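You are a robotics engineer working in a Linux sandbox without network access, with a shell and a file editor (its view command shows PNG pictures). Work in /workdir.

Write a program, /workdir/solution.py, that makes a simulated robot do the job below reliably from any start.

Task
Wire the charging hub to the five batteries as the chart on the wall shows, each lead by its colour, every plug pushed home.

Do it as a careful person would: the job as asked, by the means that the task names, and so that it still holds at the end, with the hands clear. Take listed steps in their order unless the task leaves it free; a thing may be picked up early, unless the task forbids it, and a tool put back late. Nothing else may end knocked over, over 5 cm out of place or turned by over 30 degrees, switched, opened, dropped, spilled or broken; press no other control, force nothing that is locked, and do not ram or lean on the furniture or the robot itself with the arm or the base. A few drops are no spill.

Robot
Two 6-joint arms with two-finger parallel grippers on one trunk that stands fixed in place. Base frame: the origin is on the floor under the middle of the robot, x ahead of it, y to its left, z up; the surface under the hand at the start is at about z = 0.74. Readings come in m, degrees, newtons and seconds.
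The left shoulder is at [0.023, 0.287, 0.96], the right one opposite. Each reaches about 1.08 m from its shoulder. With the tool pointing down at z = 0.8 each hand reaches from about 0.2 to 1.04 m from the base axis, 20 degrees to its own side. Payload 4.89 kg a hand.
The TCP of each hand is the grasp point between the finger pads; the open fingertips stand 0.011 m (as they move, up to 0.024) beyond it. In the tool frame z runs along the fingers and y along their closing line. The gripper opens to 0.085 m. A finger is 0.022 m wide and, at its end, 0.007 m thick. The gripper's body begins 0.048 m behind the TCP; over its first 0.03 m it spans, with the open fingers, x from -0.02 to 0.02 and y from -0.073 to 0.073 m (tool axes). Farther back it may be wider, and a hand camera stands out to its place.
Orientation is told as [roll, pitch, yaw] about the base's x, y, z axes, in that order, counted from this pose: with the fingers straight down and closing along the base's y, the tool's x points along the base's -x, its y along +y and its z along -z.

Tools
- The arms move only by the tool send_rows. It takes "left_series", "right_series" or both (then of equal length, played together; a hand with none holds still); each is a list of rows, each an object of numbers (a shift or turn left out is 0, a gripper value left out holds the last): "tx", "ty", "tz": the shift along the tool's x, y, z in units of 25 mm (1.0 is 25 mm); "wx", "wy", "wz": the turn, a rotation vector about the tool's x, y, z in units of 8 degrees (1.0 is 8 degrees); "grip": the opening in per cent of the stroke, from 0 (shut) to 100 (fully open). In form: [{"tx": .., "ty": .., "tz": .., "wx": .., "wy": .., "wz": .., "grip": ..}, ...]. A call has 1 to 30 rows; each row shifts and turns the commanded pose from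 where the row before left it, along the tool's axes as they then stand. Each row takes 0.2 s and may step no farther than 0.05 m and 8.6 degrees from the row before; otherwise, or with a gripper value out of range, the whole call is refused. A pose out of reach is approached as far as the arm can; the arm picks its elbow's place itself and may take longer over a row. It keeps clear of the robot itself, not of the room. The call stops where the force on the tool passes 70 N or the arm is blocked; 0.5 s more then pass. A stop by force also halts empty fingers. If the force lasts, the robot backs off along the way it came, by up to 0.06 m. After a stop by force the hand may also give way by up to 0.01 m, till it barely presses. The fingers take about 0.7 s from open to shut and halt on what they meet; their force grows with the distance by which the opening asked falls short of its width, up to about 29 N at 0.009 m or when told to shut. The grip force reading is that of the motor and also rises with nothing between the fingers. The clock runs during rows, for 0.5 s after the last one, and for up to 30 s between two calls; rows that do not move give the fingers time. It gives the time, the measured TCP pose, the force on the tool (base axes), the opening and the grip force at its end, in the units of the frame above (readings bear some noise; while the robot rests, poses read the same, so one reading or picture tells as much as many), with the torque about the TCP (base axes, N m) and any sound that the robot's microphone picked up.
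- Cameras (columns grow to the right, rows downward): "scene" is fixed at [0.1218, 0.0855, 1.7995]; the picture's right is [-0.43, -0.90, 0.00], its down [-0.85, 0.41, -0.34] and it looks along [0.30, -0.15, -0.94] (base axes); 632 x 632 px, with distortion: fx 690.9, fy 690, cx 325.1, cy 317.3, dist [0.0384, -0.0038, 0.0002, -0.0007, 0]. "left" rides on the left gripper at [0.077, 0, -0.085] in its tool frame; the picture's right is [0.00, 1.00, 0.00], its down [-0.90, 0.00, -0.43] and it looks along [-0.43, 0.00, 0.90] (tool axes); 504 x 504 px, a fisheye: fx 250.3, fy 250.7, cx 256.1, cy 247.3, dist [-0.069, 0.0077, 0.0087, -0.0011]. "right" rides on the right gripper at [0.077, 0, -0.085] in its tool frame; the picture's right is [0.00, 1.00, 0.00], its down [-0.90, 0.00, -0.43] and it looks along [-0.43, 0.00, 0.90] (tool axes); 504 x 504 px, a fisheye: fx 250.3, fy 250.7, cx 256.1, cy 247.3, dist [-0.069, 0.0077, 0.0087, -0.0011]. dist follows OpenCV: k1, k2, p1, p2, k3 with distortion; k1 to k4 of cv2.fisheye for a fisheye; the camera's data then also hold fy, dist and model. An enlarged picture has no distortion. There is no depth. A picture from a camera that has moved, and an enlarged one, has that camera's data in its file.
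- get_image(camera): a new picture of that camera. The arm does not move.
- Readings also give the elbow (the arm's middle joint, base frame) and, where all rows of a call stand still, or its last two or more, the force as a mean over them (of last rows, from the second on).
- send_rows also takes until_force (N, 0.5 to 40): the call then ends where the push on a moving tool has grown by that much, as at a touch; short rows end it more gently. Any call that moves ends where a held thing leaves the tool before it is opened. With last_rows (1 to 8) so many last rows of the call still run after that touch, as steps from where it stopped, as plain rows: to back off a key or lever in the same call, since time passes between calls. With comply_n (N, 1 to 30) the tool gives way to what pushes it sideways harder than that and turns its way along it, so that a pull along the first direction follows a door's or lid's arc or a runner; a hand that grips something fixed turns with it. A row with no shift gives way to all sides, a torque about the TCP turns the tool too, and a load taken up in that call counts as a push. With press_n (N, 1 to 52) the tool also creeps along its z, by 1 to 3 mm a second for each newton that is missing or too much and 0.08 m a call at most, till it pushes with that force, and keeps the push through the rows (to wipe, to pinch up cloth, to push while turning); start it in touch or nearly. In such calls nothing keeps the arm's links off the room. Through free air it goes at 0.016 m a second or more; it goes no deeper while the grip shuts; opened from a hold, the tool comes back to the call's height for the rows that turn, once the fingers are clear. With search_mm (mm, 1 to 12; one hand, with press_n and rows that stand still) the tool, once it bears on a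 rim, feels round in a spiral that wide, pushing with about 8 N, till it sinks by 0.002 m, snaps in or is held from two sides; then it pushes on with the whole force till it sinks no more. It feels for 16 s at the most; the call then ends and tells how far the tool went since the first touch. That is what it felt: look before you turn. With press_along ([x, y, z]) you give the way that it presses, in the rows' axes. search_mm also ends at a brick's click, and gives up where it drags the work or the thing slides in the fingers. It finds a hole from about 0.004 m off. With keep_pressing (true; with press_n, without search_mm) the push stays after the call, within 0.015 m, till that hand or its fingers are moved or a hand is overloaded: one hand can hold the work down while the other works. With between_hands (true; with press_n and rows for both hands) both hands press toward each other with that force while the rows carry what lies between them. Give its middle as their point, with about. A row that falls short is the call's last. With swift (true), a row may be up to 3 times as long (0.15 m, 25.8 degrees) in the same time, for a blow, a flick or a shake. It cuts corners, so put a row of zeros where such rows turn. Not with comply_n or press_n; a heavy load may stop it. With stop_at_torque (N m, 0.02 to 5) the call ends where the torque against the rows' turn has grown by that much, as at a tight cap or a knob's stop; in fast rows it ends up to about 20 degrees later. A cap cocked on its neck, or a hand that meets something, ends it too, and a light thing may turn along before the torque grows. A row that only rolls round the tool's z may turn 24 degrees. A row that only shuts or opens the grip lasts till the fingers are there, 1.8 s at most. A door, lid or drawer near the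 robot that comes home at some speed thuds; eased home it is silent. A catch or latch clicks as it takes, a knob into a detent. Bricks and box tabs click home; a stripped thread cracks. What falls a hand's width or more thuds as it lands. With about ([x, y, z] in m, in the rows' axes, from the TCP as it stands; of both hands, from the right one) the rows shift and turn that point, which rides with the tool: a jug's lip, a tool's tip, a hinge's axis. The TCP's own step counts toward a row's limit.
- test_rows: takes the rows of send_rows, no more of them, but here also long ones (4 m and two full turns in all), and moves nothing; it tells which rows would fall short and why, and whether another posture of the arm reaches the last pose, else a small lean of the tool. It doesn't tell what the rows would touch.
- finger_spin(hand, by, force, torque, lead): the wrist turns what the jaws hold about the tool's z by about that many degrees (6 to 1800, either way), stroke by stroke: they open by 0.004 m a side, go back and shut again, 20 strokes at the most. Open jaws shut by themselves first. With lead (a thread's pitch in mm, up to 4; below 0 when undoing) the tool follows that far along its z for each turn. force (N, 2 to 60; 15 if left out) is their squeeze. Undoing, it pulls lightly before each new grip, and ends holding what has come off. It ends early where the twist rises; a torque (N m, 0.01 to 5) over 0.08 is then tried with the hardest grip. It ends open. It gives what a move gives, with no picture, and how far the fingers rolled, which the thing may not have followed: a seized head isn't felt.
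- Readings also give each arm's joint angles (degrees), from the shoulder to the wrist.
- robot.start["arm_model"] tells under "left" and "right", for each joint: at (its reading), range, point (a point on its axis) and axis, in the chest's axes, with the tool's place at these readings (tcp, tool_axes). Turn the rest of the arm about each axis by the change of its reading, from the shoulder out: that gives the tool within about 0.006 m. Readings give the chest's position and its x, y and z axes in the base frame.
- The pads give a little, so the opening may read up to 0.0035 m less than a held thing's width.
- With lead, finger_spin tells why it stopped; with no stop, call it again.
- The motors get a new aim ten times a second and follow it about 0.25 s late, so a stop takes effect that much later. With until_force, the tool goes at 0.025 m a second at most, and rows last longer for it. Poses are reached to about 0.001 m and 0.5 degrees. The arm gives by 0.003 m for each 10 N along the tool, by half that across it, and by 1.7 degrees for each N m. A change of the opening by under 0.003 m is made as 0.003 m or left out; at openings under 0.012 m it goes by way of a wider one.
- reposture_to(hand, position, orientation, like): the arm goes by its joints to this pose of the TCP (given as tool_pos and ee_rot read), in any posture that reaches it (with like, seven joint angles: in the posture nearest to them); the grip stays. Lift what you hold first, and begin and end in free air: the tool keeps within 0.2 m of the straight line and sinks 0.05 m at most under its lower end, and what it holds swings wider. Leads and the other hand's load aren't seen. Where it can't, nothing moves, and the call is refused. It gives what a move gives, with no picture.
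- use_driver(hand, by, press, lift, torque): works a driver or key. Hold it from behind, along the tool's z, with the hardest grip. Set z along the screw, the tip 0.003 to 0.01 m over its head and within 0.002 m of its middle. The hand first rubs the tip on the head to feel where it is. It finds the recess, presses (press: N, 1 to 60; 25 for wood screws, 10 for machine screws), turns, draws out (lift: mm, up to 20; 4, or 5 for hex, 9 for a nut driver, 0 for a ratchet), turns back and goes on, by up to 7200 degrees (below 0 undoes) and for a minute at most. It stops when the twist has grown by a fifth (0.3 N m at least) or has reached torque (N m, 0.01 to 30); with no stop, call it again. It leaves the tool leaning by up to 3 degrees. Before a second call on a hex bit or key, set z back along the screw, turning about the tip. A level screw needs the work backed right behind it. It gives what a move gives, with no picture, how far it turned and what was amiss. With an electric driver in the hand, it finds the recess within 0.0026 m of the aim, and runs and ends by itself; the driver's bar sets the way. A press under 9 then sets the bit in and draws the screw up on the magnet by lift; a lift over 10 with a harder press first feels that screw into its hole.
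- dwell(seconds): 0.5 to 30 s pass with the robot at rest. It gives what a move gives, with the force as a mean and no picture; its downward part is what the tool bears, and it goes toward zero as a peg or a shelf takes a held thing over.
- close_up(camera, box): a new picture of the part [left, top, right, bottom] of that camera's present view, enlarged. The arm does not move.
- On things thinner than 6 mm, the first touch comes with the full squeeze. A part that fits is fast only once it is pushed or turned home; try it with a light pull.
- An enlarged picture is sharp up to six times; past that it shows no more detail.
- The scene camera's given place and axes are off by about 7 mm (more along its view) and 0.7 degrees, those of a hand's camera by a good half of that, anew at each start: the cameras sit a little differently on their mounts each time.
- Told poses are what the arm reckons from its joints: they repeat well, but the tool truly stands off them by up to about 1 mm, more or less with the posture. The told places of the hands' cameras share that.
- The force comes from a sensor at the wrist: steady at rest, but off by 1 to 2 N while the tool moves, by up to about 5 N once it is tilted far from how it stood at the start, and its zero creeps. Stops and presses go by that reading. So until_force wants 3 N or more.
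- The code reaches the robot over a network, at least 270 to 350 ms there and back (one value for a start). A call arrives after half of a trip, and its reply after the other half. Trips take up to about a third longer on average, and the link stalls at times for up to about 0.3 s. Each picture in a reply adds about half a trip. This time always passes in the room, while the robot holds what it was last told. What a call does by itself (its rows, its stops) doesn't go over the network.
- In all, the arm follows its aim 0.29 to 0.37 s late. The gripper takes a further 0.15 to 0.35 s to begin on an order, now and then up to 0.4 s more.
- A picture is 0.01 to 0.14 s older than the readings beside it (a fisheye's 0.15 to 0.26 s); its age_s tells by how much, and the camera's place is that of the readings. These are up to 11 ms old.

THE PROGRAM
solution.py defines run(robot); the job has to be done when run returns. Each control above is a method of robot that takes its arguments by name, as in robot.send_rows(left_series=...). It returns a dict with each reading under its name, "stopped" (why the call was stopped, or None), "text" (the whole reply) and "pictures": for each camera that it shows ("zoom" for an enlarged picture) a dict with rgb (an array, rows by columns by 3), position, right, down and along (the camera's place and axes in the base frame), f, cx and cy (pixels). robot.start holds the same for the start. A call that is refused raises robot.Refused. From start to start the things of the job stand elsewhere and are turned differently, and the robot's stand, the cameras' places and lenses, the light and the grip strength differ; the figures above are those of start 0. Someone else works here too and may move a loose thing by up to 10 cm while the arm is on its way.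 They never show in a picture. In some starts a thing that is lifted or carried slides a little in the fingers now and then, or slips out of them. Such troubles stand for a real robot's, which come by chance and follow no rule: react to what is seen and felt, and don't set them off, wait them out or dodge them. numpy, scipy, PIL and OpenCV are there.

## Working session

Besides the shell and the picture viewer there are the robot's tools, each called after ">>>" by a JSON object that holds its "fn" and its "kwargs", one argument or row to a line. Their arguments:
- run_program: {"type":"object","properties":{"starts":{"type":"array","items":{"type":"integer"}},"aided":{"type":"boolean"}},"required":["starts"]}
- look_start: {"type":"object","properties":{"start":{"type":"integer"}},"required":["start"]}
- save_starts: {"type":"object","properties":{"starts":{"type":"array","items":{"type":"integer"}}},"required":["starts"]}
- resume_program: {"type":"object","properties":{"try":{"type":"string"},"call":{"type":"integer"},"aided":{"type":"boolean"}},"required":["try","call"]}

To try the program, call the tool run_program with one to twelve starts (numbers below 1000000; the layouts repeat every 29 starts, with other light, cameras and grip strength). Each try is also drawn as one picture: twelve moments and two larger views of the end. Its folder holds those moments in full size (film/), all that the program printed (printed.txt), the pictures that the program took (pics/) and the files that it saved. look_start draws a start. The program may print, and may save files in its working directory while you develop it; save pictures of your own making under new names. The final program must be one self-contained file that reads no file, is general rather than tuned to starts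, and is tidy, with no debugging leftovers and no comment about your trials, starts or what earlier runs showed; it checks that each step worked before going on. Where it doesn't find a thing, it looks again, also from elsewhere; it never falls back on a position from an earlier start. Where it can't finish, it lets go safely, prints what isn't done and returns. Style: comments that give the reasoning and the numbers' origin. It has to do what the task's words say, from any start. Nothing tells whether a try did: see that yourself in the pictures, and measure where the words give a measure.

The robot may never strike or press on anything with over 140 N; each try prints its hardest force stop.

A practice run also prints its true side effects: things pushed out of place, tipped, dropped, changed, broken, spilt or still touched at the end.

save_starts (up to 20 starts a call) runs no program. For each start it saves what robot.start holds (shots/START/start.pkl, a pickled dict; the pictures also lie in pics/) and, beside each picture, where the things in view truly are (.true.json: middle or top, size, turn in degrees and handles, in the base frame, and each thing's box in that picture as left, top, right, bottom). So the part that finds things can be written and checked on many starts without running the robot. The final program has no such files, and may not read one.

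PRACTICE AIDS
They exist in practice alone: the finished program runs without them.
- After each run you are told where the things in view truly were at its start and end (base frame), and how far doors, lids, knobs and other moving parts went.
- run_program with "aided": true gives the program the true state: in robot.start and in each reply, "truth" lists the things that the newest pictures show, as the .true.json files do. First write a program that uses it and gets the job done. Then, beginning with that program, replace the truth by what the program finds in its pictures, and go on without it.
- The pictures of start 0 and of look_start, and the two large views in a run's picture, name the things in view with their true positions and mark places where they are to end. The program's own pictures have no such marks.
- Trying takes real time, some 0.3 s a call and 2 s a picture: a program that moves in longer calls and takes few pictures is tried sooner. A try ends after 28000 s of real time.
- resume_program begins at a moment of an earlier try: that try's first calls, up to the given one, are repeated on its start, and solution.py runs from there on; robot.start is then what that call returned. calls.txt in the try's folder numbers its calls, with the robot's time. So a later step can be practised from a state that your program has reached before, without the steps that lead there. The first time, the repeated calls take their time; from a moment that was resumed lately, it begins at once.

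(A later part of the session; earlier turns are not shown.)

```bash
cd /workdir && ls dev dev/src && wc -l dev/src/* && cat dev/build.sh dev/dbg0.py dev/dbg.py
```

```text
dev:
build.sh
dbg.py
dbg0.py
e1.py
e2.py
e3.py
e4.py
e5.py
e6.py
e7.py
e8.py
explib.py
mont.py
off.py
src
src_011
stations.pkl

dev/src:
p1_base.py
p2_station.py
p3_plugs.py
p4_job.py
  354 dev/src/p1_base.py
  136 dev/src/p2_station.py
  304 dev/src/p3_plugs.py
  634 dev/src/p4_job.py
 1428 total
#!/bin/bash
# build.sh [extra files]: solution.py = the parts (+ debugging or experiment files)
cd /workdir; cat dev/src/p*.py "$@" > solution.py; python -m py_compile solution.py


# ======================= DEBUG (development only) =======================
import pickle as _pk, time as _time
np.set_printoptions(precision=4,suppress=True,linewidth=220)
_N=[0]; _T0=_time.time(); _TRUTH={}
def keep(tag,view,**kw):
    _N[0]+=1; name=f'v{_N[0]:03d}_{tag}'
    _pk.dump(dict(picture=view.picture,truth=dict(_TRUTH),**kw),open(name+'.pkl','wb'))
    cv2.imwrite(name+'.jpg',view.rgb[...,::-1]); return name
class Spy:
    def __init__(s,robot): s.r=robot; s.start=robot.start; s.Refused=robot.Refused; s.n=0; s.t=0; s.last=None
    def __getattr__(s,name):
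        f=getattr(s.r,name)
        def g(**kw):
            r=f(**kw); s.n+=1; s.t=r.get('t',s.t); s.last=r
            if r.get('truth') is not None and name in('get_image','close_up'):
                _TRUTH.clear(); _TRUTH.update({t['name']:t for t in r['truth']})
            if r.get('stopped') and 'changed by as much' not in r['stopped']: print(f'   [call {s.n} t {s.t}] STOPPED',r['stopped'])
            h=[l for l in r.get('text','').split('\n') if l.startswith('heard')]
            if h: print(f'   [call {s.n} t {s.t}]',h)
            return r
        return g

def _fmt(v):
    if isinstance(v,Plug): return f'<{v.colour} {v.kind.name} {np.round(v.middle*1000,1)} a{np.round(angles_of(v.axes),1)}>'
    if isinstance(v,Pose): return f'<{np.round(v.position*1000,1)} {np.round(v.angles,1)}>'
    if isinstance(v,Arm): return v.name
    if isinstance(v,Kind): return v.name
    if isinstance(v,(View,TopView)): return '_'
    if isinstance(v,(tuple,list)): return '('+', '.join(map(_fmt,v))+')'
    if isinstance(v,(float,np.floating)): return f'{v:.4f}'
    return str(v)
_D=[0]; _J=[None]
def _say(*a): print(f'{_J[0].robot.n:4d} {_J[0].robot.t:6.1f} '+'  '*_D[0]+' '.join(map(_fmt,a)))
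def _trace(cls,name,before=True,extra=None):
    f=getattr(cls,name)
    def g(self,*a,**k):
        if before: _say(name,*a)
        _D[0]+=1
        try: r=f(self,*a,**k)
        finally: _D[0]-=1
        _say(name,'->',r,*(extra(self,a,r) if extra else ())); return r
    setattr(cls,name,g)
def _true(p):
    t=_TRUTH.get(f'{p.colour} {p.kind.name} plug')
    if not t: return ()
    return ('err',np.round(((p.tip+p.tail)/2-t['centre'])*1000,1),'true yaw',(t['yaw']+270)%360-180,'tilt',t['tilt'],t['foot_top_z'])
_tag=['']
_zoom,_look=Arm.zoom,Arm.look
def _z(self,p,r):
    v=_zoom(self,p,r); v.name=keep(_sys._getframe(1).f_code.co_name,v,err=self.mount_error,chroma=self.bench_chroma,pose=(self.pose.position,self.pose.angles),point=p); return v
def _l(self):
    v=_look(self); j=_J[0]; v.name=keep('look_'+self.name,v,err=self.mount_error,chroma=self.bench_chroma,ports={k.name:p for k,p in j.ports.items()},home=[(c,k.name) for c,k in j.home]); return v
import sys as _sys
Arm.zoom,Arm.look=_z,_l
_fit=fit_plug
def fit_plug(view,chroma,guess,spread,face_x=None):
    p,s=_fit(view,chroma,guess,spread,face_x)
    if s>0.35 or spread is not LYING:
        _say('fit',view.name,p,round(s,2),'moved',np.round((p.front-guess.front)@guess.axes*1000,1),*_true(p))
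        im=view.rgb.copy()
        for q in plug_solids(p.kind)[:2]: cv2.polylines(im,[cv2.convexHull((view.project(p.front+q@p.axes.T)*16).astype(np.int32))],True,(255,255,255),1,cv2.LINE_AA,4)
        if s>getattr(view,'best',-1):
            view.best=s; cv2.imwrite(view.name+'.jpg',im[...,::-1])
            d=_pk.load(open(view.name+'.pkl','rb')); d['guess']=(guess.colour,guess.kind.name,guess.front,guess.axes); d['face_x']=face_x; _pk.dump(d,open(view.name+'.pkl','wb'))
    return p,s
_fp=find_port
def find_port(view,kind,guess,reach,margin=0.003):
    r=_fp(view,kind,guess,reach,margin)
    if margin<0.003: _say('port',None if r is None else np.round((r-guess)*1000,2))
    return r
_mv=Arm.move
def _m(self,*path,**k):
    r=_mv(self,*path,**k); who=_sys._getframe(1).f_code.co_name
    if who=='shift': who=_sys._getframe(2).f_code.co_name
    if who=='grip': _say('grip',k['opening'],'->',self.opening,_J[0].robot.last.get(self.name+'_grip_force'))
    elif who in('push_home','plug_in'):
        L=_sys._getframe(2 if _sys._getframe(1).f_code.co_name=='shift' else 1).f_locals
        _say(' ',k.get('until_force',''),r,'tip',np.round((L['held'].carried(ORIGIN,self.pose).tip-L['port'])*1000,1),np.round(self.pose.angles,1),'F',self.force,self.opening)
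    elif not r and 'until_force' not in k: _say('MOVE FAILED',who,self,self.pose,path[-1],self.force)
    return r
Arm.move=_m
_cr=Arm.can_reach
def _c(self,*p):
    r=_cr(self,*p)
    if not r: _say('NO REACH',self,p[-1],[v[:150] for k,v in _J[0].robot.last.items() if 'fall short' in k])
    return r
Arm.can_reach=_c
for _n in('work_on','put_down','drag_out','tow','plug_in','inspect'): _trace(Job,_n)
_trace(Job,'touch_down',False,lambda s,a,r:(a[0],a[1]))
_trace(Job,'find_ports',False,lambda s,a,r:([p[[0,4]].ravel() for p in s.ports.values()],[x.mount_error for x in s.arms.values()]))
_trace(Job,'find_chart',False,lambda s,a,r:(''.join(f'{c[0]}{k.labels[n]} ' for (c,k),n in sorted(s.chart.items())),))
_sv=Job.survey
def _s(self,**k):
    r=_sv(self,**k)
    _say('survey',f'v{_N[0]:03d} real {_time.time()-_T0:.0f}',' '.join(f'{p.colour[0]}{p.kind.name[0].upper()}({(p.middle[0]-self.middle[0])*1000:.0f},{p.middle[1]*1000:.0f},{p.heading:.0f}){self.urgency(p,r):.1f}' for p in r),'' if len(r)+len(self.home)==10 else 'MISSING')
    return r
Job.survey=_s
_run=run
def run(robot):
    robot=Spy(robot); init=Job.__init__
    def i(self,r): init(self,r); _J[0]=self
    Job.__init__=i
    import io,contextlib
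    log=open('log.txt','w'); real=_sys.stdout
    try:
        with contextlib.redirect_stdout(log): _run(robot)
    finally:
        log.close(); T=open('log.txt').read(); j=_J[0]
        print('home',len(j.home),'steps',sum(j.tries.values()),'drags',T.count('drag_out <'),'tows',T.count('tow <'),'putdowns',T.count('put_down ->'),'snaps',T.count('heard: snap'),'failedmoves',T.count('MOVE FAILED'),'real',round(_time.time()-_T0))
        for l in T.split('\n'):
            if l.startswith('Not done') or 'STOPPED' in l: print(l[:170])
```

```bash
cd /workdir && cat dev/src/p1_base.py
```

```text
"""Wire the charging hub to the five batteries as the chart on the wall shows.

The hands first find both rows of ports, which also calibrates their cameras,
and read the chart.  Then the program loops: it looks over the bench, picks the
plug that is best done next, frees it if need be, grips it, measures how it
sits in the fingers, pushes it home and checks that it is home.

Lengths are in metres, angles in degrees, forces in newtons.  Sizes of hub,
batteries and plugs are measured from enlarged pictures; sizes of the gripper
come from the robot's description.
"""
from collections import Counter, namedtuple
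from dataclasses import dataclass, replace
from functools import lru_cache
from itertools import islice

import cv2
import numpy as np
from scipy.optimize import least_squares
from scipy.spatial.transform import Rotation

X, Y, Z = np.eye(3)

# --- The robot ---------------------------------------------------------------
ROW_SHIFT, ROW_TURN = 0.025, 8.0    # units of a row
MAX_ROWS = 30
STROKE = 0.0853                     # opening at grip 100
FINGERTIP = 0.024                   # nearly shut fingers end this far beyond the TCP
PAD_HALF_WIDTH, PAD_THICKNESS = 0.011, 0.007
CAMERA_PLACE = np.array([0.077, 0.0, -0.085])
WRIST_DISTANCE = 0.24               # from the TCP back to the wrist's joints
# The nearly shut gripper, as felt by touch: height above the fingertips, how far
# it stands out there beyond a pad's face, and its half width along the tool's x.
GRIPPER_OUTLINE = ((0.0, 0.020, 0.039, 0.051, 0.072, 0.090),
                   (0.007, 0.015, 0.020, 0.032, 0.046, 0.055),
                   (0.011, 0.0145, 0.0145, 0.0145, 0.0175, 0.020))
FINGERS_DOWN = np.diag([-1.0, 1.0, -1.0])

# --- The things --------------------------------------------------------------
BENCH_GUESS = 0.74                  # as told; corrected once the ports are found
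PORT_HEIGHT = 0.036                 # of every port's middle above the bench
BODY_LENGTH, BODY_THICKNESS, BODY_ROUNDING = 0.030, 0.009, 0.002    # of both kinds of plug
SLEEVE_LENGTH, SLEEVE_RADII = 0.010, (0.0037, 0.0025)
BLADE_THICKNESS = 0.004
CORD_LENGTH, CORD_RADIUS = 0.5, 0.00175

# A kind of plug, with the station that takes it.  The station is a box (length
# along the row, depth, height); a port is a frame round a hole, each given as
# (width, height), and shades are the grey levels of face, frame and hole.
Kind = namedtuple("Kind", "name hand width blade max_tilt labels pitch box frame hole shades")
WIDE = Kind("wide", "left", 0.017, 0.009, 10.0, "12345", 0.038, (0.220, 0.050, 0.062),
            (0.0143, 0.0070), (0.0130, 0.0057), (45, 100, 25))
SMALL = Kind("small", "right", 0.013, 0.006, 13.0, "ABCDE", 0.056, (0.266, 0.042, 0.084),
             (0.0110, 0.0055), (0.0097, 0.0042), (110, 75, 15))
KINDS = (WIDE, SMALL)

# Colours as log(R/G) + i log(B/G), counted from the bench's own colour, so that
# a camera's exposure and colour cast drop out.  GREY is anything colourless.
COLOURS = {"red": 0.74 + 0.08j, "orange": 0.49 - 0.42j, "yellow": 0.09 - 0.88j,
           "green": -0.55 - 0.28j, "blue": -0.44 + 0.61j}
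GREY = -0.10 + 0.13j

# --- The way of working ------------------------------------------------------
GRIP_PLACE = 0.021      # pads' middle behind the body's front: 6 mm of room at the port
GRIP_PLAY = 0.003       # on either side of a plug before the fingers shut
TRAVEL_HEIGHT = 0.125   # TCP above the bench: fingertips 17 mm above the batteries
NEAR_FACE = 0.065       # an upright hand can't grip a plug that lies nearer to the ports
TOUCH = 4.0             # the least force that the wrist tells from its noise, and a bit
MAX_STEPS = 70          # ten plugs, and room for freeing them and for second tries


class GiveUp(Exception):
    """Something that the whole job needs could not be found."""


# --- Geometry ----------------------------------------------------------------
def unit(vector):
    return vector / max(np.linalg.norm(vector), 1e-9)


def turned(yaw, tilt=0.0, lean=0.0):
    """Axes (as columns) that head along yaw, rolled by tilt, nose up by lean."""
    return Rotation.from_euler("ZXY", [yaw, tilt, -lean], degrees=True).as_matrix()


def angles_of(axes, near_yaw=0.0):
    """The inverse of turned(), with the yaw taken within 180 of near_yaw."""
    yaw, tilt, pitch = Rotation.from_matrix(axes).as_euler("ZXY", degrees=True)
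    return np.array([near_yaw + (yaw - near_yaw + 180) % 360 - 180, tilt, -pitch])


def plane_grid(size, resolution):
    """Coordinates of the pixels of a centred picture: to the right, downward."""
    counts = np.round(np.array(size) / resolution / 2).astype(int)
    return np.meshgrid(*(np.arange(-n, n + 1) * resolution for n in counts))


class Pose:
    """A place of the TCP with the tool's yaw, tilt and lean.

    Yaw is where a held plug points, with the camera behind it.  Lean tips the
    top of the tool back toward the camera, tilt tips it to the right.
    """

    def __init__(self, position, angles=(0.0, 0.0, 0.0)):
        self.position = np.array(position, float)
        self.angles = np.array(angles, float)
        self.axes = turned(*self.angles) @ FINGERS_DOWN

    def shifted(self, shift):
        return Pose(self.position + shift, self.angles)

    def at_height(self, z):
        return self.shifted((z - self.position[2]) * Z)

    def point(self, local):
        return self.position + np.asarray(local) @ self.axes.T

    def gap(self, other):
        """A distance between poses, with a degree counted as a millimetre."""
        return (np.linalg.norm(self.position - other.position)
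                + 0.001 * np.linalg.norm(self.angles - other.angles))


ORIGIN = Pose((0.0, 0.0, 0.0))


def looking_at(target, distance, yaw, slant, tilt=0.0):
    """The pose whose camera sees the target at this slant from straight down.

    The target comes to lie 21 degrees off the tool's z: near the middle of the
    picture, and clear of the fingertips, which begin at 31.
    """
    pose = Pose(target, (yaw, tilt, slant - 21.0))
    sight = np.array([-np.sin(np.radians(21.0)), 0.0, np.cos(np.radians(21.0))])
    return pose.shifted(-pose.axes @ (CAMERA_PLACE + distance * sight))


# --- Pictures ----------------------------------------------------------------
class View:
    """A picture with its camera, put right by the error of the camera's mount."""

    def __init__(self, picture, mount_error, bench_chroma=0j):
        self.picture, self.rgb, self.bench_chroma = picture, picture["rgb"], bench_chroma
        told = np.array([picture["right"], picture["down"], picture["along"]])
        self.origin = picture["position"] + mount_error[:3] @ told
        self.axes = Rotation.from_rotvec(mount_error[3:]).as_matrix().T @ told
        self.focal = np.array([picture["f"], picture.get("fy", picture["f"])])
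        self.centre = np.array([picture["cx"], picture["cy"]])

    def project(self, points):
        local = (np.asarray(points) - self.origin) @ self.axes.T
        across, along = local[..., :2], local[..., 2:]
        if self.picture.get("model") == "fisheye":
            radius = np.maximum(np.linalg.norm(across, axis=-1, keepdims=True), 1e-9)
            angle = np.arctan2(radius, along)
            bent = angle * np.polyval([*self.picture["dist"][::-1], 1.0], angle ** 2)
            return across * bent / radius * self.focal + self.centre
        return across / np.maximum(along, 1e-6) * self.focal + self.centre

    def pixel_size(self, point):
        return np.linalg.norm(point - self.origin) / self.focal[0]

    def onto_plane(self, point, axis, level):
        """Where the line of sight through a point meets the plane axis . p = level."""
        sight = point - self.origin
        return self.origin + sight * (level - self.origin @ axis) / (sight @ axis)

    def rectify(self, centre, right, down, size, resolution):
        """The picture as if it were painted on a plane and seen square on."""
        a, b = plane_grid(size, resolution)
        pixels = self.project(centre + a[..., None] * right + b[..., None] * down)
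        return cv2.remap(self.rgb, pixels.astype(np.float32), None, cv2.INTER_LINEAR)


def chroma(rgb):
    log = np.log(rgb.astype(np.float32) + 8)    # the 8 tames the noise of dark parts
    return log[..., 0] - log[..., 1] + 1j * (log[..., 2] - log[..., 1])


def colour_strengths(rgb, bench_chroma):
    """For each lead colour a picture that is about 1 on it and 0 elsewhere."""
    tint = chroma(rgb) - bench_chroma
    references = np.array(list(COLOURS.values()), np.complex64)[:, None, None]
    nearest = (tint * np.conj(references / abs(references))).real.argmax(0)
    strength = np.minimum((tint / references).real, ((tint - GREY) / (references - GREY)).real)
    return {colour: np.where(nearest == i, strength[i].clip(0), 0).astype(np.float32)
            for i, colour in enumerate(COLOURS)}


def best_match(scores):
    """The highest score and its place (right, down) from the middle, in pixels."""
    row, column = np.unravel_index(scores.argmax(), scores.shape)
    place = np.array([column, row], float)
    for axis, line, index in ((0, scores[row], column), (1, scores[:, column], row)):
        if 0 < index < len(line) - 1:
            before, peak, after = line[index - 1:index + 2]
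            place[axis] += 0.5 * (before - after) / min(before - 2 * peak + after, -1e-9)
    return float(scores[row, column]), place - (np.array(scores.shape[::-1]) - 1) / 2


# --- Arms --------------------------------------------------------------------
class Arm:
    """One arm with its gripper and camera.

    pose is what the arm last reported.  command is where it has been sent,
    which is what rows count from, even if the arm fell short of it.
    """

    def __init__(self, robot, name):
        self.robot, self.name = robot, name
        self.side = 1 if name == "left" else -1
        self.shoulder = np.add(robot.start["chest position"],
                               robot.start["arm_model"][name]["point"][0])
        self.mount_error = np.zeros(6)
        self.bench_chroma = 0j
        self.held_width = None
        self.read(robot.start, 0.0)
        self.command = self.pose
        lens = robot.start["pictures"][name]
        self.lens_axes = np.array([lens["right"], lens["down"], lens["along"]]) @ self.pose.axes

    def read(self, reply, near_yaw):
        turn = Rotation.from_euler("xyz", reply[self.name + "_ee_rot"], degrees=True)
        self.pose = Pose(reply[self.name + "_tool_pos"], angles_of(turn.as_matrix(), near_yaw))
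        self.force = np.array(reply[self.name + "_contact_force"])
        self.opening = reply[self.name + "_gripper_width"]
        self.heard_snap = "snap" in reply.get("text", "")

    def follow(self, reply, poses):
        """Take in the reply to rows that led through the poses; true if it got there."""
        start, goal = self.command, poses[-1]
        self.read(reply, poses[len(poses) // 2].angles[0])
        miss = self.pose.position - goal.position
        arrived = (np.linalg.norm(miss) < 0.008
                   and max(abs(self.pose.angles - goal.angles)) < 3 and not reply["stopped"])
        if reply["stopped"] and "is now the measured" in reply["stopped"]:
            self.command = self.pose
        elif reply["stopped"]:      # it stays on its line, as far as the tool has got
            nearest = min([start, *poses], key=lambda pose: pose.gap(self.pose))
            line = unit(goal.position - start.position)
            self.command = nearest.shifted(line * (line @ (self.pose.position - nearest.position)))
        elif arrived and np.linalg.norm(self.force) < 3:
            # Stops leave small errors in this bookkeeping; a free arm shows them.
            self.command = Pose(goal.position + miss / 2, (goal.angles + self.pose.angles) / 2)
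        else:
            self.command = goal
        return arrived

    def steps(self, path, step=0.045, swing=7.0):
        """The path cut into poses that are no more than a row apart."""
        poses = []
        for start, goal in zip([self.command, *path], path):
            way, turn = goal.position - start.position, goal.angles - start.angles
            count = int(max(np.linalg.norm(way) / step, np.linalg.norm(turn) / swing)) + 1
            poses += [Pose(start.position + share * way, start.angles + share * turn)
                      for share in np.arange(1, count + 1) / count]
        return poses

    def rows(self, poses):
        rows = []
        for last, pose in zip([self.command, *poses], poses):
            shift = (pose.position - last.position) @ last.axes / ROW_SHIFT
            turn = Rotation.from_matrix(last.axes.T @ pose.axes).as_rotvec(degrees=True) / ROW_TURN
            rows.append(dict(zip(("tx", "ty", "tz", "wx", "wy", "wz"), map(float, (*shift, *turn)))))
        return rows

    def move(self, *path, opening=None, step=0.045, **options):
        """Go through the poses; true if the arm got to the last one."""
        return play({self: self.steps(path, step)}, opening, **options)

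    def shift(self, way, **options):
        return self.move(self.command.shifted(way), **options)

    def relax(self):
        """Stop pressing on whatever the tool touches."""
        if np.linalg.norm(self.force) > TOUCH:
            self.move(self.pose)

    def open(self, opening):
        self.held_width = None
        self.move(self.command, opening=opening)

    def close(self):
        self.move(self.command, opening=0.0)
        self.held_width = self.opening

    @property
    def holds(self):
        """Whether the fingers are still as far apart as when they shut."""
        return self.held_width is not None and abs(self.opening - self.held_width) < 0.003

    def has_room(self, pose):
        """Whether the wrist stays clear of the robot's shoulder and trunk.

        The limits are those at which test_rows begins to refuse; this is only
        a quick filter, and can_reach has the last word.
        """
        wrist = pose.point([0.0, 0.0, -WRIST_DISTANCE])
        return 0.278 < np.hypot(*(wrist - self.shoulder)[:2]) < 0.74 and wrist[0] > 0.225

    def can_reach(self, *path):
        rows = self.rows(self.steps(path, 0.15, 30.0))
        reply = self.robot.test_rows(**{self.name + "_series": rows})
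        return not any("fall short" in key for key in reply)

    def look(self):
        picture = self.robot.get_image(camera=self.name)["pictures"][self.name]
        return View(picture, self.mount_error, self.bench_chroma)

    def zoom(self, point, radius):
        """An enlarged picture of all that lies within the radius of a point."""
        right, down, along = self.lens_axes @ self.pose.axes.T
        lens = dict(self.robot.start["pictures"][self.name], right=right, down=down,
                    along=along, position=self.pose.point(CAMERA_PLACE))
        view = View(lens, self.mount_error)
        half = np.clip(radius / view.pixel_size(point), 42, 200)    # 42 px: six times
        middle = np.clip(view.project(point), half, view.rgb.shape[0] - half)
        box = [int(v) for v in (*(middle - half), *(middle + half))]
        picture = self.robot.close_up(camera=self.name, box=box)["pictures"]["zoom"]
        return View(picture, self.mount_error, self.bench_chroma)


def play(steps, opening=None, **options):
    """Lead one or both arms through their poses; true if they all got there."""
    count = max(map(len, steps.values()))
    for first in range(0, count, MAX_ROWS):
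        numbers = range(first, min(first + MAX_ROWS, count))
        part = {arm: [poses[min(n, len(poses) - 1)] for n in numbers] for arm, poses in steps.items()}
        series = {arm.name + "_series": arm.rows(poses) for arm, poses in part.items()}
        if opening is not None:
            for rows in series.values():
                rows[0]["grip"] = float(np.clip(100 * opening / STROKE, 0, 100))
        reply = next(iter(steps)).robot.send_rows(**series, **options)
        if not all([arm.follow(reply, poses) for arm, poses in part.items()]):
            return False
    return True


def move_together(paths, opening=None):
    return play({arm: arm.steps(path) for arm, path in paths.items()}, opening)


def gripper_points(opening):
    """Points on the fingers, their links and the camera, in the tool's axes."""
    heights = np.linspace(0, GRIPPER_OUTLINE[0][-1], 13)
    across = np.interp(heights, GRIPPER_OUTLINE[0], GRIPPER_OUTLINE[1]) + opening / 2
    along = np.interp(heights, GRIPPER_OUTLINE[0], GRIPPER_OUTLINE[2])
    fingers = [(i * x, j * y, FINGERTIP - h) for h, x, y in zip(heights, along, across)
               for i in (-1, 0, 1) for j in np.linspace(-1, 1, 9)]
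    camera = [(x, y, -0.072) for x in (0.055, 0.085, 0.115) for y in (-0.022, 0.0, 0.022)]
    return np.array(fingers + camera)
```

```bash
cd /workdir && cat dev/src/p2_station.py dev/src/p3_plugs.py
```

```text
# --- Hub, batteries and chart ------------------------------------------------
def spot_station(view, kind):
    """The middle port's rough place, from the station's outline seen from above.

    Hub and batteries are both colder in colour than the bench; the hub is also
    darker, the batteries are lighter, with dark gaps between them.
    """
    length, depth, height = kind.box
    centre, resolution = np.array([0.55, 0.0, BENCH_GUESS + height]), 0.002
    top = view.rectify(centre, -Y, -X, (1.3, 0.5), resolution).astype(np.float32) + 4
    a, b = plane_grid((length + 0.04, depth + 0.04), resolution)
    inside = (abs(a) < length / 2) & (abs(b) < depth / 2)
    cells = abs((a + kind.pitch / 2) % kind.pitch - kind.pitch / 2) < depth / 2
    shade = np.where(inside, np.where(cells & (kind is SMALL), 0.5, -1.0), 0.0)
    pairs = ((np.log(top.mean(2)), shade), (np.log(top[..., 0] / top[..., 2]), -1.0 * inside))
    score, (right, down) = best_match(sum(
        cv2.matchTemplate(picture, cv2.GaussianBlur(pattern.astype(np.float32), (0, 0), 1.5),
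                          cv2.TM_CCOEFF_NORMED) for picture, pattern in pairs) / 2)
    if score < 0.45:
        return None
    return (centre - (right * Y + down * X) * resolution
            - depth / 2 * X + (PORT_HEIGHT - height) * Z)


def port_scores(view, kind, centre, reach, resolution, margin=0.003):
    """How well a port fits at each place of the face within reach of a point."""
    size = np.array(kind.frame) + 2 * margin
    a, b = plane_grid(size, resolution)
    pattern = np.full(a.shape, kind.shades[0], np.float32)
    for (width, height), shade in zip((kind.frame, kind.hole), kind.shades[1:]):
        cover = (((width / 2 - abs(a)) / resolution + 0.5).clip(0, 1)
                 * ((height / 2 - abs(b)) / resolution + 0.5).clip(0, 1))
        pattern += (cover * (shade - pattern)).astype(np.float32)
    blur = max(0.7 * view.pixel_size(centre), 0.00025) / resolution
    pattern = cv2.GaussianBlur(pattern, (0, 0), blur, sigmaY=1.4 * blur)
    face = view.rectify(centre, -Y, -Z, size + 2 * np.array(reach), resolution)
    return cv2.matchTemplate(face.astype(np.float32).mean(2), pattern, cv2.TM_CCOEFF_NORMED)


def find_port(view, kind, guess, reach, margin=0.003):
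    """The port's middle on the plane of the guess, or None."""
    resolution = max(0.6 * view.pixel_size(guess), 0.0001)
    score, place = best_match(port_scores(view, kind, guess, (reach, reach), resolution, margin))
    if score < 0.7 or max(abs(place)) * resolution > reach - 0.0003:
        return None
    return guess - (place[0] * Y + place[1] * Z) * resolution


def row_of_ports(kind, middle, yaw=0.0):
    """The five ports from left to right."""
    return middle + np.arange(2, -3, -1)[:, None] * kind.pitch * turned(yaw)[:, 1]


def find_port_row(view, kind, guess):
    """The middle port's place where five ports fit at once, or None.

    The guess may be more than a pitch off.  If it is off in depth as well, the
    row looks too long or too short on its plane, so several scales are tried.
    """
    resolution = 0.0004
    scores = port_scores(view, kind, guess, (2 * kind.pitch + 0.09, 0.025), resolution)
    scores = cv2.dilate(scores, np.ones((5, 7), np.uint8))
    best_score, middle = 0.55, None
    for scale in np.linspace(0.88, 1.12, 25):
        pitch = round(scale * kind.pitch / resolution)
        span = scores.shape[1] - 4 * pitch
        score, (right, down) = best_match(
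            np.min([scores[:, i * pitch:i * pitch + span] for i in range(5)], axis=0))
        if score > best_score:
            seen = guess - (right * Y + down * Z) * resolution
            best_score, middle = score, view.origin + (seen - view.origin) / scale
    return middle


def adjust_ports(views, kind, middle):
    """Ports and the camera's mount error that agree best with all views, or None."""
    guess = np.concatenate([np.zeros(6), middle, [0.0]])    # mount error, middle port, yaw
    sightings = []

    def misfit(values):
        ports = row_of_ports(kind, values[6:9], values[9])
        parts = [values[:3] / 0.004, values[3:6] / 0.007]   # the mount's stated error
        for view, numbers, pixels in sightings:
            error = View(view.picture, values[:6]).project(ports[numbers]) - pixels
            parts.append(error.ravel() * view.pixel_size(middle) / 0.00015)
        return np.concatenate(parts)

    for reach in (0.014, 0.003):    # the second pass looks where the first one points
        sightings.clear()
        for view in views:
            view = View(view.picture, guess[:6])
            found = {number: find_port(view, kind, port, reach)
                     for number, port in enumerate(row_of_ports(kind, guess[6:9], guess[9]))}
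            numbers = [number for number, port in found.items() if port is not None]
            if numbers:
                sightings.append((view, numbers, view.project([found[n] for n in numbers])))
        if len(sightings) < 4 or len({n for _, numbers, _ in sightings for n in numbers}) < 5:
            return None
        fit = least_squares(misfit, guess, x_scale=[0.001] * 9 + [0.1], loss="soft_l1")
        guess = fit.x
    if np.percentile(abs(fit.fun), 75) > 4:     # 0.6 mm
        return None
    return row_of_ports(kind, guess[6:9], guess[9]), guess[:6]


def read_chart(view, centre):
    """{(colour, kind): port number} as drawn on the wall; empty if it isn't clear.

    Each colour's line ends in a plug symbol under a hub port at the top and in
    one over a battery at the bottom.  Both rows run from left to right, as the
    labels on hub and batteries do, so a symbol's rank in its row is its port.
    """
    resolution = 0.001
    wall = view.rectify(centre, -Y, -Z, (0.6, 0.26), resolution)
    ends = {kind: {} for kind in KINDS}
    for colour, strength in colour_strengths(wall, view.bench_chroma).items():
        # The symbols are 14 mm and more across; this removes lines and specks.
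        solid = cv2.morphologyEx((strength > 0.6).astype(np.uint8), cv2.MORPH_OPEN,
                                 np.ones((10, 10), np.uint8))
        _, _, boxes, middles = cv2.connectedComponentsWithStats(solid)
        symbols = sorted((tuple(m[::-1]) for m, box in zip(middles[1:], boxes[1:])
                          if box[cv2.CC_STAT_AREA] < 900))
        if len(symbols) < 2:
            return {}
        ends[WIDE][colour], ends[SMALL][colour] = symbols[0], symbols[-1]
    chart = {}
    for kind, symbols in ends.items():
        order = sorted(symbols, key=lambda colour: symbols[colour][1])
        heights, places = np.array([symbols[colour] for colour in order]).T
        gaps = np.diff(places)
        if np.ptp(heights) > 0.3 * gaps.mean() or np.ptp(gaps) > 0.3 * gaps.mean():
            return {}       # not five evenly spaced symbols on one line
        chart.update({(colour, kind): number for number, colour in enumerate(order)})
    return chart


# --- Plugs -------------------------------------------------------------------
@dataclass(frozen=True, eq=False)
class Plug:
    """A plug's pose: the middle of its body's front, and axes ahead, left, up."""
    colour: str
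    kind: Kind
    front: np.ndarray
    axes: np.ndarray

    @property
    def key(self):
        return self.colour, self.kind

    @property
    def heading(self):
        return np.degrees(np.arctan2(self.axes[1, 0], self.axes[0, 0]))

    @property
    def pitch(self):
        return np.degrees(np.arcsin(self.axes[2, 0]))

    @property
    def lies_flat(self):
        return abs(self.axes[2, 2]) > np.cos(np.radians(15))

    @property
    def middle(self):
        return self.ahead(-BODY_LENGTH / 2)

    @property
    def tip(self):
        return self.ahead(self.kind.blade)

    @property
    def tail(self):
        return self.ahead(-BODY_LENGTH - SLEEVE_LENGTH)

    def ahead(self, distance):
        return self.front + distance * self.axes[:, 0]

    def solids(self):
        return [self.front + points @ self.axes.T for points in plug_solids(self.kind)]

    def lowest(self):
        return min(self.solids()[0][:, 2].min(), self.tip[2] - BLADE_THICKNESS / 2)

    def moved(self, shift, turn=(0.0, 0.0, 0.0)):
        """Shifted along its own axes and turned about its middle."""
        axes = self.axes @ Rotation.from_rotvec(turn, degrees=True).as_matrix()
        front = self.middle + self.axes @ shift + BODY_LENGTH / 2 * axes[:, 0]
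        return replace(self, front=front, axes=axes)

    def carried(self, start, end):
        """This plug after a ride with the tool from one pose to another."""
        turn = end.axes @ start.axes.T
        return replace(self, front=end.position + turn @ (self.front - start.position),
                       axes=turn @ self.axes)


@lru_cache(maxsize=None)
def plug_solids(kind):
    """Points on a plug's convex parts: rounded body, sleeve, start of the cord."""
    signs = np.array([(i, j, k) for i in (-1, 1) for j in (-1, 1) for k in (-1, 1)])
    arc = np.array([unit(np.array(v, float)) for v in np.ndindex(3, 3, 3) if max(v) == 2])
    core = np.array([BODY_LENGTH, kind.width, BODY_THICKNESS]) / 2 - BODY_ROUNDING
    body = (signs[:, None] * (core + BODY_ROUNDING * arc)).reshape(-1, 3) - BODY_LENGTH / 2 * X
    phase = np.linspace(0, 2 * np.pi, 16, endpoint=False)[:, None]
    ring = np.cos(phase) * Y + np.sin(phase) * Z
    tail = BODY_LENGTH + SLEEVE_LENGTH
    sleeve = np.vstack([SLEEVE_RADII[0] * ring - BODY_LENGTH * X, SLEEVE_RADII[1] * ring - tail * X])
    cord = np.vstack([CORD_RADIUS * ring - tail * X, CORD_RADIUS * ring - (tail + 0.02) * X])
    return body, sleeve, cord


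# A place on a cord: how far it is from the plug, and which way the plug lies.
CordPlace = namedtuple("CordPlace", "length point heading shows")


class TopView:
    """The lead colours on a level plane, seen from above with +x upward.

    Of two views, the first gives the left half and the second the right half.
    """

    def __init__(self, views, centre, size, resolution):
        self.views, self.centre, self.resolution = views, np.array(centre, float), resolution
        halves = [colour_strengths(view.rectify(self.centre, -Y, -X, size, resolution), view.bench_chroma)
                  for view in views]
        rows, columns = halves[0]["red"].shape
        self.middle = (np.array([columns, rows]) - 1) / 2
        self.strength = {
            colour: np.hstack([halves[0][colour][:, :columns // 2],
                               halves[-1][colour][:, columns // 2:]]).clip(0, 1)
            for colour in COLOURS}

    def points(self, pixels):
        offset = (np.asarray(pixels) - self.middle) * self.resolution
        return self.centre - offset[..., :1] * Y - offset[..., 1:] * X

    def pixels(self, points):
        return self.middle - (np.asarray(points) - self.centre)[..., 1::-1] / self.resolution

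    def sample(self, picture, points):
        pixels = self.pixels(points).astype(np.float32)
        return cv2.remap(picture, pixels.reshape(1, -1, 2), None, cv2.INTER_LINEAR).reshape(pixels.shape[:-1])

    def shows_at(self, point):
        """Where a point above the plane comes to lie in this picture."""
        return self.views[0 if point[1] > self.centre[1] else -1].onto_plane(point, Z, self.centre[2])

    def cut_out(self, picture, centre, heading, size):
        """A part of the picture, turned so that the heading points to the right."""
        half = np.round(np.array(size) / self.resolution / 2).astype(int)
        sin, cos = np.sin(np.radians(heading)), np.cos(np.radians(heading))
        turn = np.array([[-sin, cos], [-cos, -sin]])
        warp = np.column_stack([turn, self.pixels(centre) - turn @ half])
        return cv2.warpAffine(picture, warp, tuple(2 * half + 1),
                              flags=cv2.INTER_LINEAR | cv2.WARP_INVERSE_MAP)

    def foreign(self, colour):
        """Where the leads of the other colours are."""
        others = [strength for name, strength in self.strength.items() if name != colour]
        return (np.max(others, axis=0) > 0.4).astype(np.float32)

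    def crowding(self, plug):
        """What lies where the fingers must go: (blocked, cord at left, cord at right).

        Fingers can stand on a cord beside the plug, but neither on one that
        crosses the plug nor on another plug, which is anything over 9 mm wide.
        """
        size, half_width = (0.05, 0.066), plug.kind.width / 2
        foreign = self.cut_out(self.foreign(plug.colour), self.shows_at(plug.ahead(-GRIP_PLACE)),
                               plug.heading, size)
        thick = cv2.morphologyEx(foreign, cv2.MORPH_OPEN, np.ones((int(0.0095 / self.resolution),) * 2))
        a, b = plane_grid(size, self.resolution)
        beside = abs(a) < PAD_HALF_WIDTH + 0.002
        over = beside & (abs(b) < half_width - 0.0015)
        under_fingers = beside & (abs(b) < half_width + GRIP_PLAY + PAD_THICKNESS + 0.001)
        blocked = foreign[over].mean() > 0.05 or thick[under_fingers].mean() > 0.01
        return blocked, *(foreign[under_fingers & (side * b < 0)].mean() > 0.025 for side in (1, -1))

    def trace_cord(self, plug):
        """Follow the cord from a plug in steps of 6 mm for as long as it shows."""
        point, heading, places = self.shows_at(plug.tail), plug.heading, []
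        turns, reach = np.arange(-32, 33, 4), np.arange(0.003, 0.02, 0.002)[:, None, None]
        for length in np.arange(0.006, CORD_LENGTH, 0.006):
            angles = np.radians(heading + turns)
            ways = -np.column_stack([np.cos(angles), np.sin(angles), 0 * angles])
            seen = self.sample(self.strength[plug.colour], point + reach * ways)
            best = np.argmax(seen.mean(0) - abs(turns) / 400)   # straight on where it is hidden
            point, heading = point + 0.006 * ways[best], heading + turns[best]
            places.append(CordPlace(length, point, heading, seen[:3, best].min() > 0.16))
            if len(places) > 8 and not any(place.shows for place in places[-9:]):
                break
        while places and not places[-1].shows:
            places.pop()
        return places

    def covers(self, plug):
        """{colour: how near to the plug that lead lies on top of this one}."""
        places = [(0.0, plug.ahead(-back)) for back in np.arange(0.002, 0.04, 0.002)]
        places += [(place.length, place.point + forth * turned(place.heading)[:, 0])
                   for place in self.trace_cord(plug) if not place.shows for forth in (-0.001, 0.001, 0.003)]
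        lengths, points = map(np.array, zip(*places))
        on_top = {colour: self.sample(strength, points) > 0.35
                  for colour, strength in self.strength.items() if colour != plug.colour}
        return {colour: lengths[seen].min() for colour, seen in on_top.items() if seen.any()}

    def plugs(self, colour):
        """The plugs of this colour, the most plug-like first.

        A disc of 11 mm nearly fits into a plug's body but not into a cord, so
        only the places that fill half of it need the full pattern.
        """
        a, b = plane_grid((0.011, 0.011), self.resolution)
        disc = (np.hypot(a, b) <= 0.0055).astype(np.float32)
        filled = cv2.filter2D(self.strength[colour], -1, disc / disc.sum())
        found = []
        while len(found) < 4 and filled.max() > 0.5:
            peak = cv2.minMaxLoc(filled)[3]
            found.append(self.match_plug(colour, self.points(peak)))
            for place in (peak, self.pixels(found[-1][1].ahead(-0.02))):
                cv2.circle(filled, np.round(place).astype(int), int(0.026 / self.resolution), 0, -1)
        return [plug for score, plug in sorted(found, key=lambda item: -item[0]) if score > 0.72]

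    def match_plug(self, colour, near):
        """Score and pose of the best fit of body, sleeve and start of cord.

        The pattern's width suits both kinds, which are told apart later.
        """
        width, half = 0.014, BODY_LENGTH / 2
        a, b = plane_grid((0.064, 0.032), self.resolution)
        half_width = np.select([a > half, a > -half, a > -half - SLEEVE_LENGTH],
                               [-1.0, width / 2, np.mean(SLEEVE_RADII)], CORD_RADIUS)
        pattern = ((half_width - abs(b)) / self.resolution + 0.5).clip(0, 1).astype(np.float32)
        pattern = cv2.GaussianBlur(pattern, (0, 0), 0.0012 / self.resolution)

        def fit(heading):
            part = self.cut_out(self.strength[colour], near, heading, (0.092, 0.044))
            return *best_match(cv2.matchTemplate(part, pattern, cv2.TM_CCOEFF_NORMED)), heading

        rough = max(map(fit, range(-180, 180, 15)), key=lambda item: item[0])[2]
        score, place, heading = max(map(fit, range(rough - 9, rough + 10, 3)), key=lambda item: item[0])
        axes = turned(heading)
        front = near + axes @ [place[0] * self.resolution + half, -place[1] * self.resolution, 0]
        across = self.cut_out(self.strength[colour], front - half * axes[:, 0], heading, (0.016, 0.03))
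        seen_width = (across.mean(1) > across.max() / 2).sum() * self.resolution
        return score, Plug(colour, WIDE if seen_width > WIDE.width - 0.001 else SMALL, front, axes)


def outside_distance(pixels, cloud):
    """How far the pixels lie outside the convex outline of a cloud of pixels."""
    hull = cloud[cv2.convexHull(cloud.astype(np.float32), returnPoints=False).ravel()]
    edges = np.roll(hull, -1, axis=0) - hull
    normals = edges[:, ::-1] * (1, -1) / np.maximum(np.linalg.norm(edges, axis=1), 1e-9)[:, None]
    return (pixels @ normals.T - (hull * normals).sum(1)).max(1)


# How far a plug may be from its guessed pose (ahead, left, up, roll, pitch, yaw),
# and by how much blur and shade may make its outline fatter or thinner.
LYING = np.array([0.004, 0.004, 0.0005, 1.0, 3.0, 5.0, 0.0002])
TUMBLED = np.array([0.008, 0.006, 0.008, 25.0, 12.0, 10.0, 0.0001])
HELD = np.array([0.004, 0.001, 0.001, 8.0, 5.0, 1.0, 0.0004])
SLID = np.array([0.004, 0.001, 0.004, 8.0, 5.0, 1.0, 0.0004])
IN_PORT = np.array([0.002, 0.002, 0.001, 2.0, 3.0, 6.0, 0.0001])


class Outline:
    """The edge of a plug's colour in an enlarged picture, to fit its shape to."""

    def __init__(self, view, guess):
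        self.view = view
        strength = colour_strengths(view.rgb, view.bench_chroma)[guess.colour]
        strength = cv2.GaussianBlur(strength, (0, 0), 1.0)
        inside = np.zeros(strength.shape, np.uint8)
        cv2.fillConvexPoly(inside, self.hull(guess).round().astype(np.int32), 1)
        level = np.percentile(strength[inside > 0], 75) if inside.any() else 0.0
        contours, _ = cv2.findContours((strength > level / 2).astype(np.uint8),
                                       cv2.RETR_EXTERNAL, cv2.CHAIN_APPROX_NONE)
        edge = np.vstack(contours)[::3, 0].astype(float) if level > 0.4 else np.zeros((0, 2))
        self.edge = edge[np.all((edge > 1) & (edge < np.array(strength.shape[::-1]) - 2), axis=1)]

    def hull(self, plug):
        return cv2.convexHull(self.view.project(plug.solids()[0]).astype(np.float32))

    def distances(self, plug, fatness, pixels):
        """How far the pixels lie outside the plug, and the part that is nearest."""
        parts = [outside_distance(pixels, self.view.project(solid)) for solid in plug.solids()]
        return np.min(parts, axis=0) * self.view.pixel_size(plug.middle) + fatness, np.argmin(parts, axis=0)

    def fit(self, guess, spread, contact=None):
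        """The plug that fits best, and the share of its outline that is borne out.

        One picture tells the distance poorly.  contact helps with that: given a
        plug, it tells how many tolerances that is off what it is known to touch.
        """
        def placed(values):
            steps = values * spread
            return guess.moved(steps[:3], steps[3:6]), steps[6]

        def misfit(values, pixels, tolerance):
            plug, fatness = placed(values)
            errors = np.arctan(self.distances(plug, fatness, pixels)[0] / tolerance) * tolerance
            # Neighbouring pixels err alike: they count as 40 readings good to 0.2 mm.
            return np.concatenate([errors / 0.0002 * np.sqrt(40 / len(pixels)), values,
                                   [contact(plug)] if contact else []])

        values = np.zeros(7)
        for tolerance in (min(0.003, spread[0]), 0.0008, 0.0003):
            distance, part = self.distances(*placed(values), self.edge)
            pixels = self.edge[(abs(distance) < 2.5 * tolerance) & (part < 2)]  # the cord may bend
            if len(pixels) < 20:
                return guess, 0.0
            values = least_squares(misfit, values, args=(pixels, tolerance), method="lm",
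                                   xtol=1e-3, ftol=1e-3, max_nfev=120).x
        plug, fatness = placed(values)
        distance, part = self.distances(plug, fatness, self.edge)
        borne_out = 3 * np.sum((abs(distance) < 0.0005) & (part == 0))  # every third pixel is kept
        return plug, borne_out / cv2.arcLength(self.hull(plug), True)


def fit_loose_plug(view, rough, kinds, bench):
    """A loose plug's kind and pose, or None.

    Mostly it lies flat.  But its cord is springy and may turn it on its side or
    hold its tail up; then it still touches the bench somewhere.
    """
    def resting(kind, roll, pitch):
        plug = replace(rough, kind=kind).moved(np.zeros(3), (0, -pitch, 0)).moved(np.zeros(3), (roll, 0, 0))
        seen_at = view.onto_plane(plug.middle, Z, plug.middle[2] + bench - plug.lowest())
        return replace(plug, front=plug.front + seen_at - plug.middle)

    def best(fits):
        return max(fits, key=lambda fit: fit[1])

    outline = Outline(view, rough)
    plug, share = best(outline.fit(resting(kind, 0, 0), LYING) for kind in kinds)
    if share < 0.8:
        other, other_share = best(
            outline.fit(resting(kind, roll, pitch), TUMBLED, lambda plug: (plug.lowest() - bench) / 0.001)
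            for kind in kinds for roll, pitch in ((90, 0), (0, -15), (50, -15), (-50, -15)))
        if other_share > share + 0.08:      # more freedom always fits a little better
            plug, share = other, other_share
    return plug if share > 0.45 else None
```

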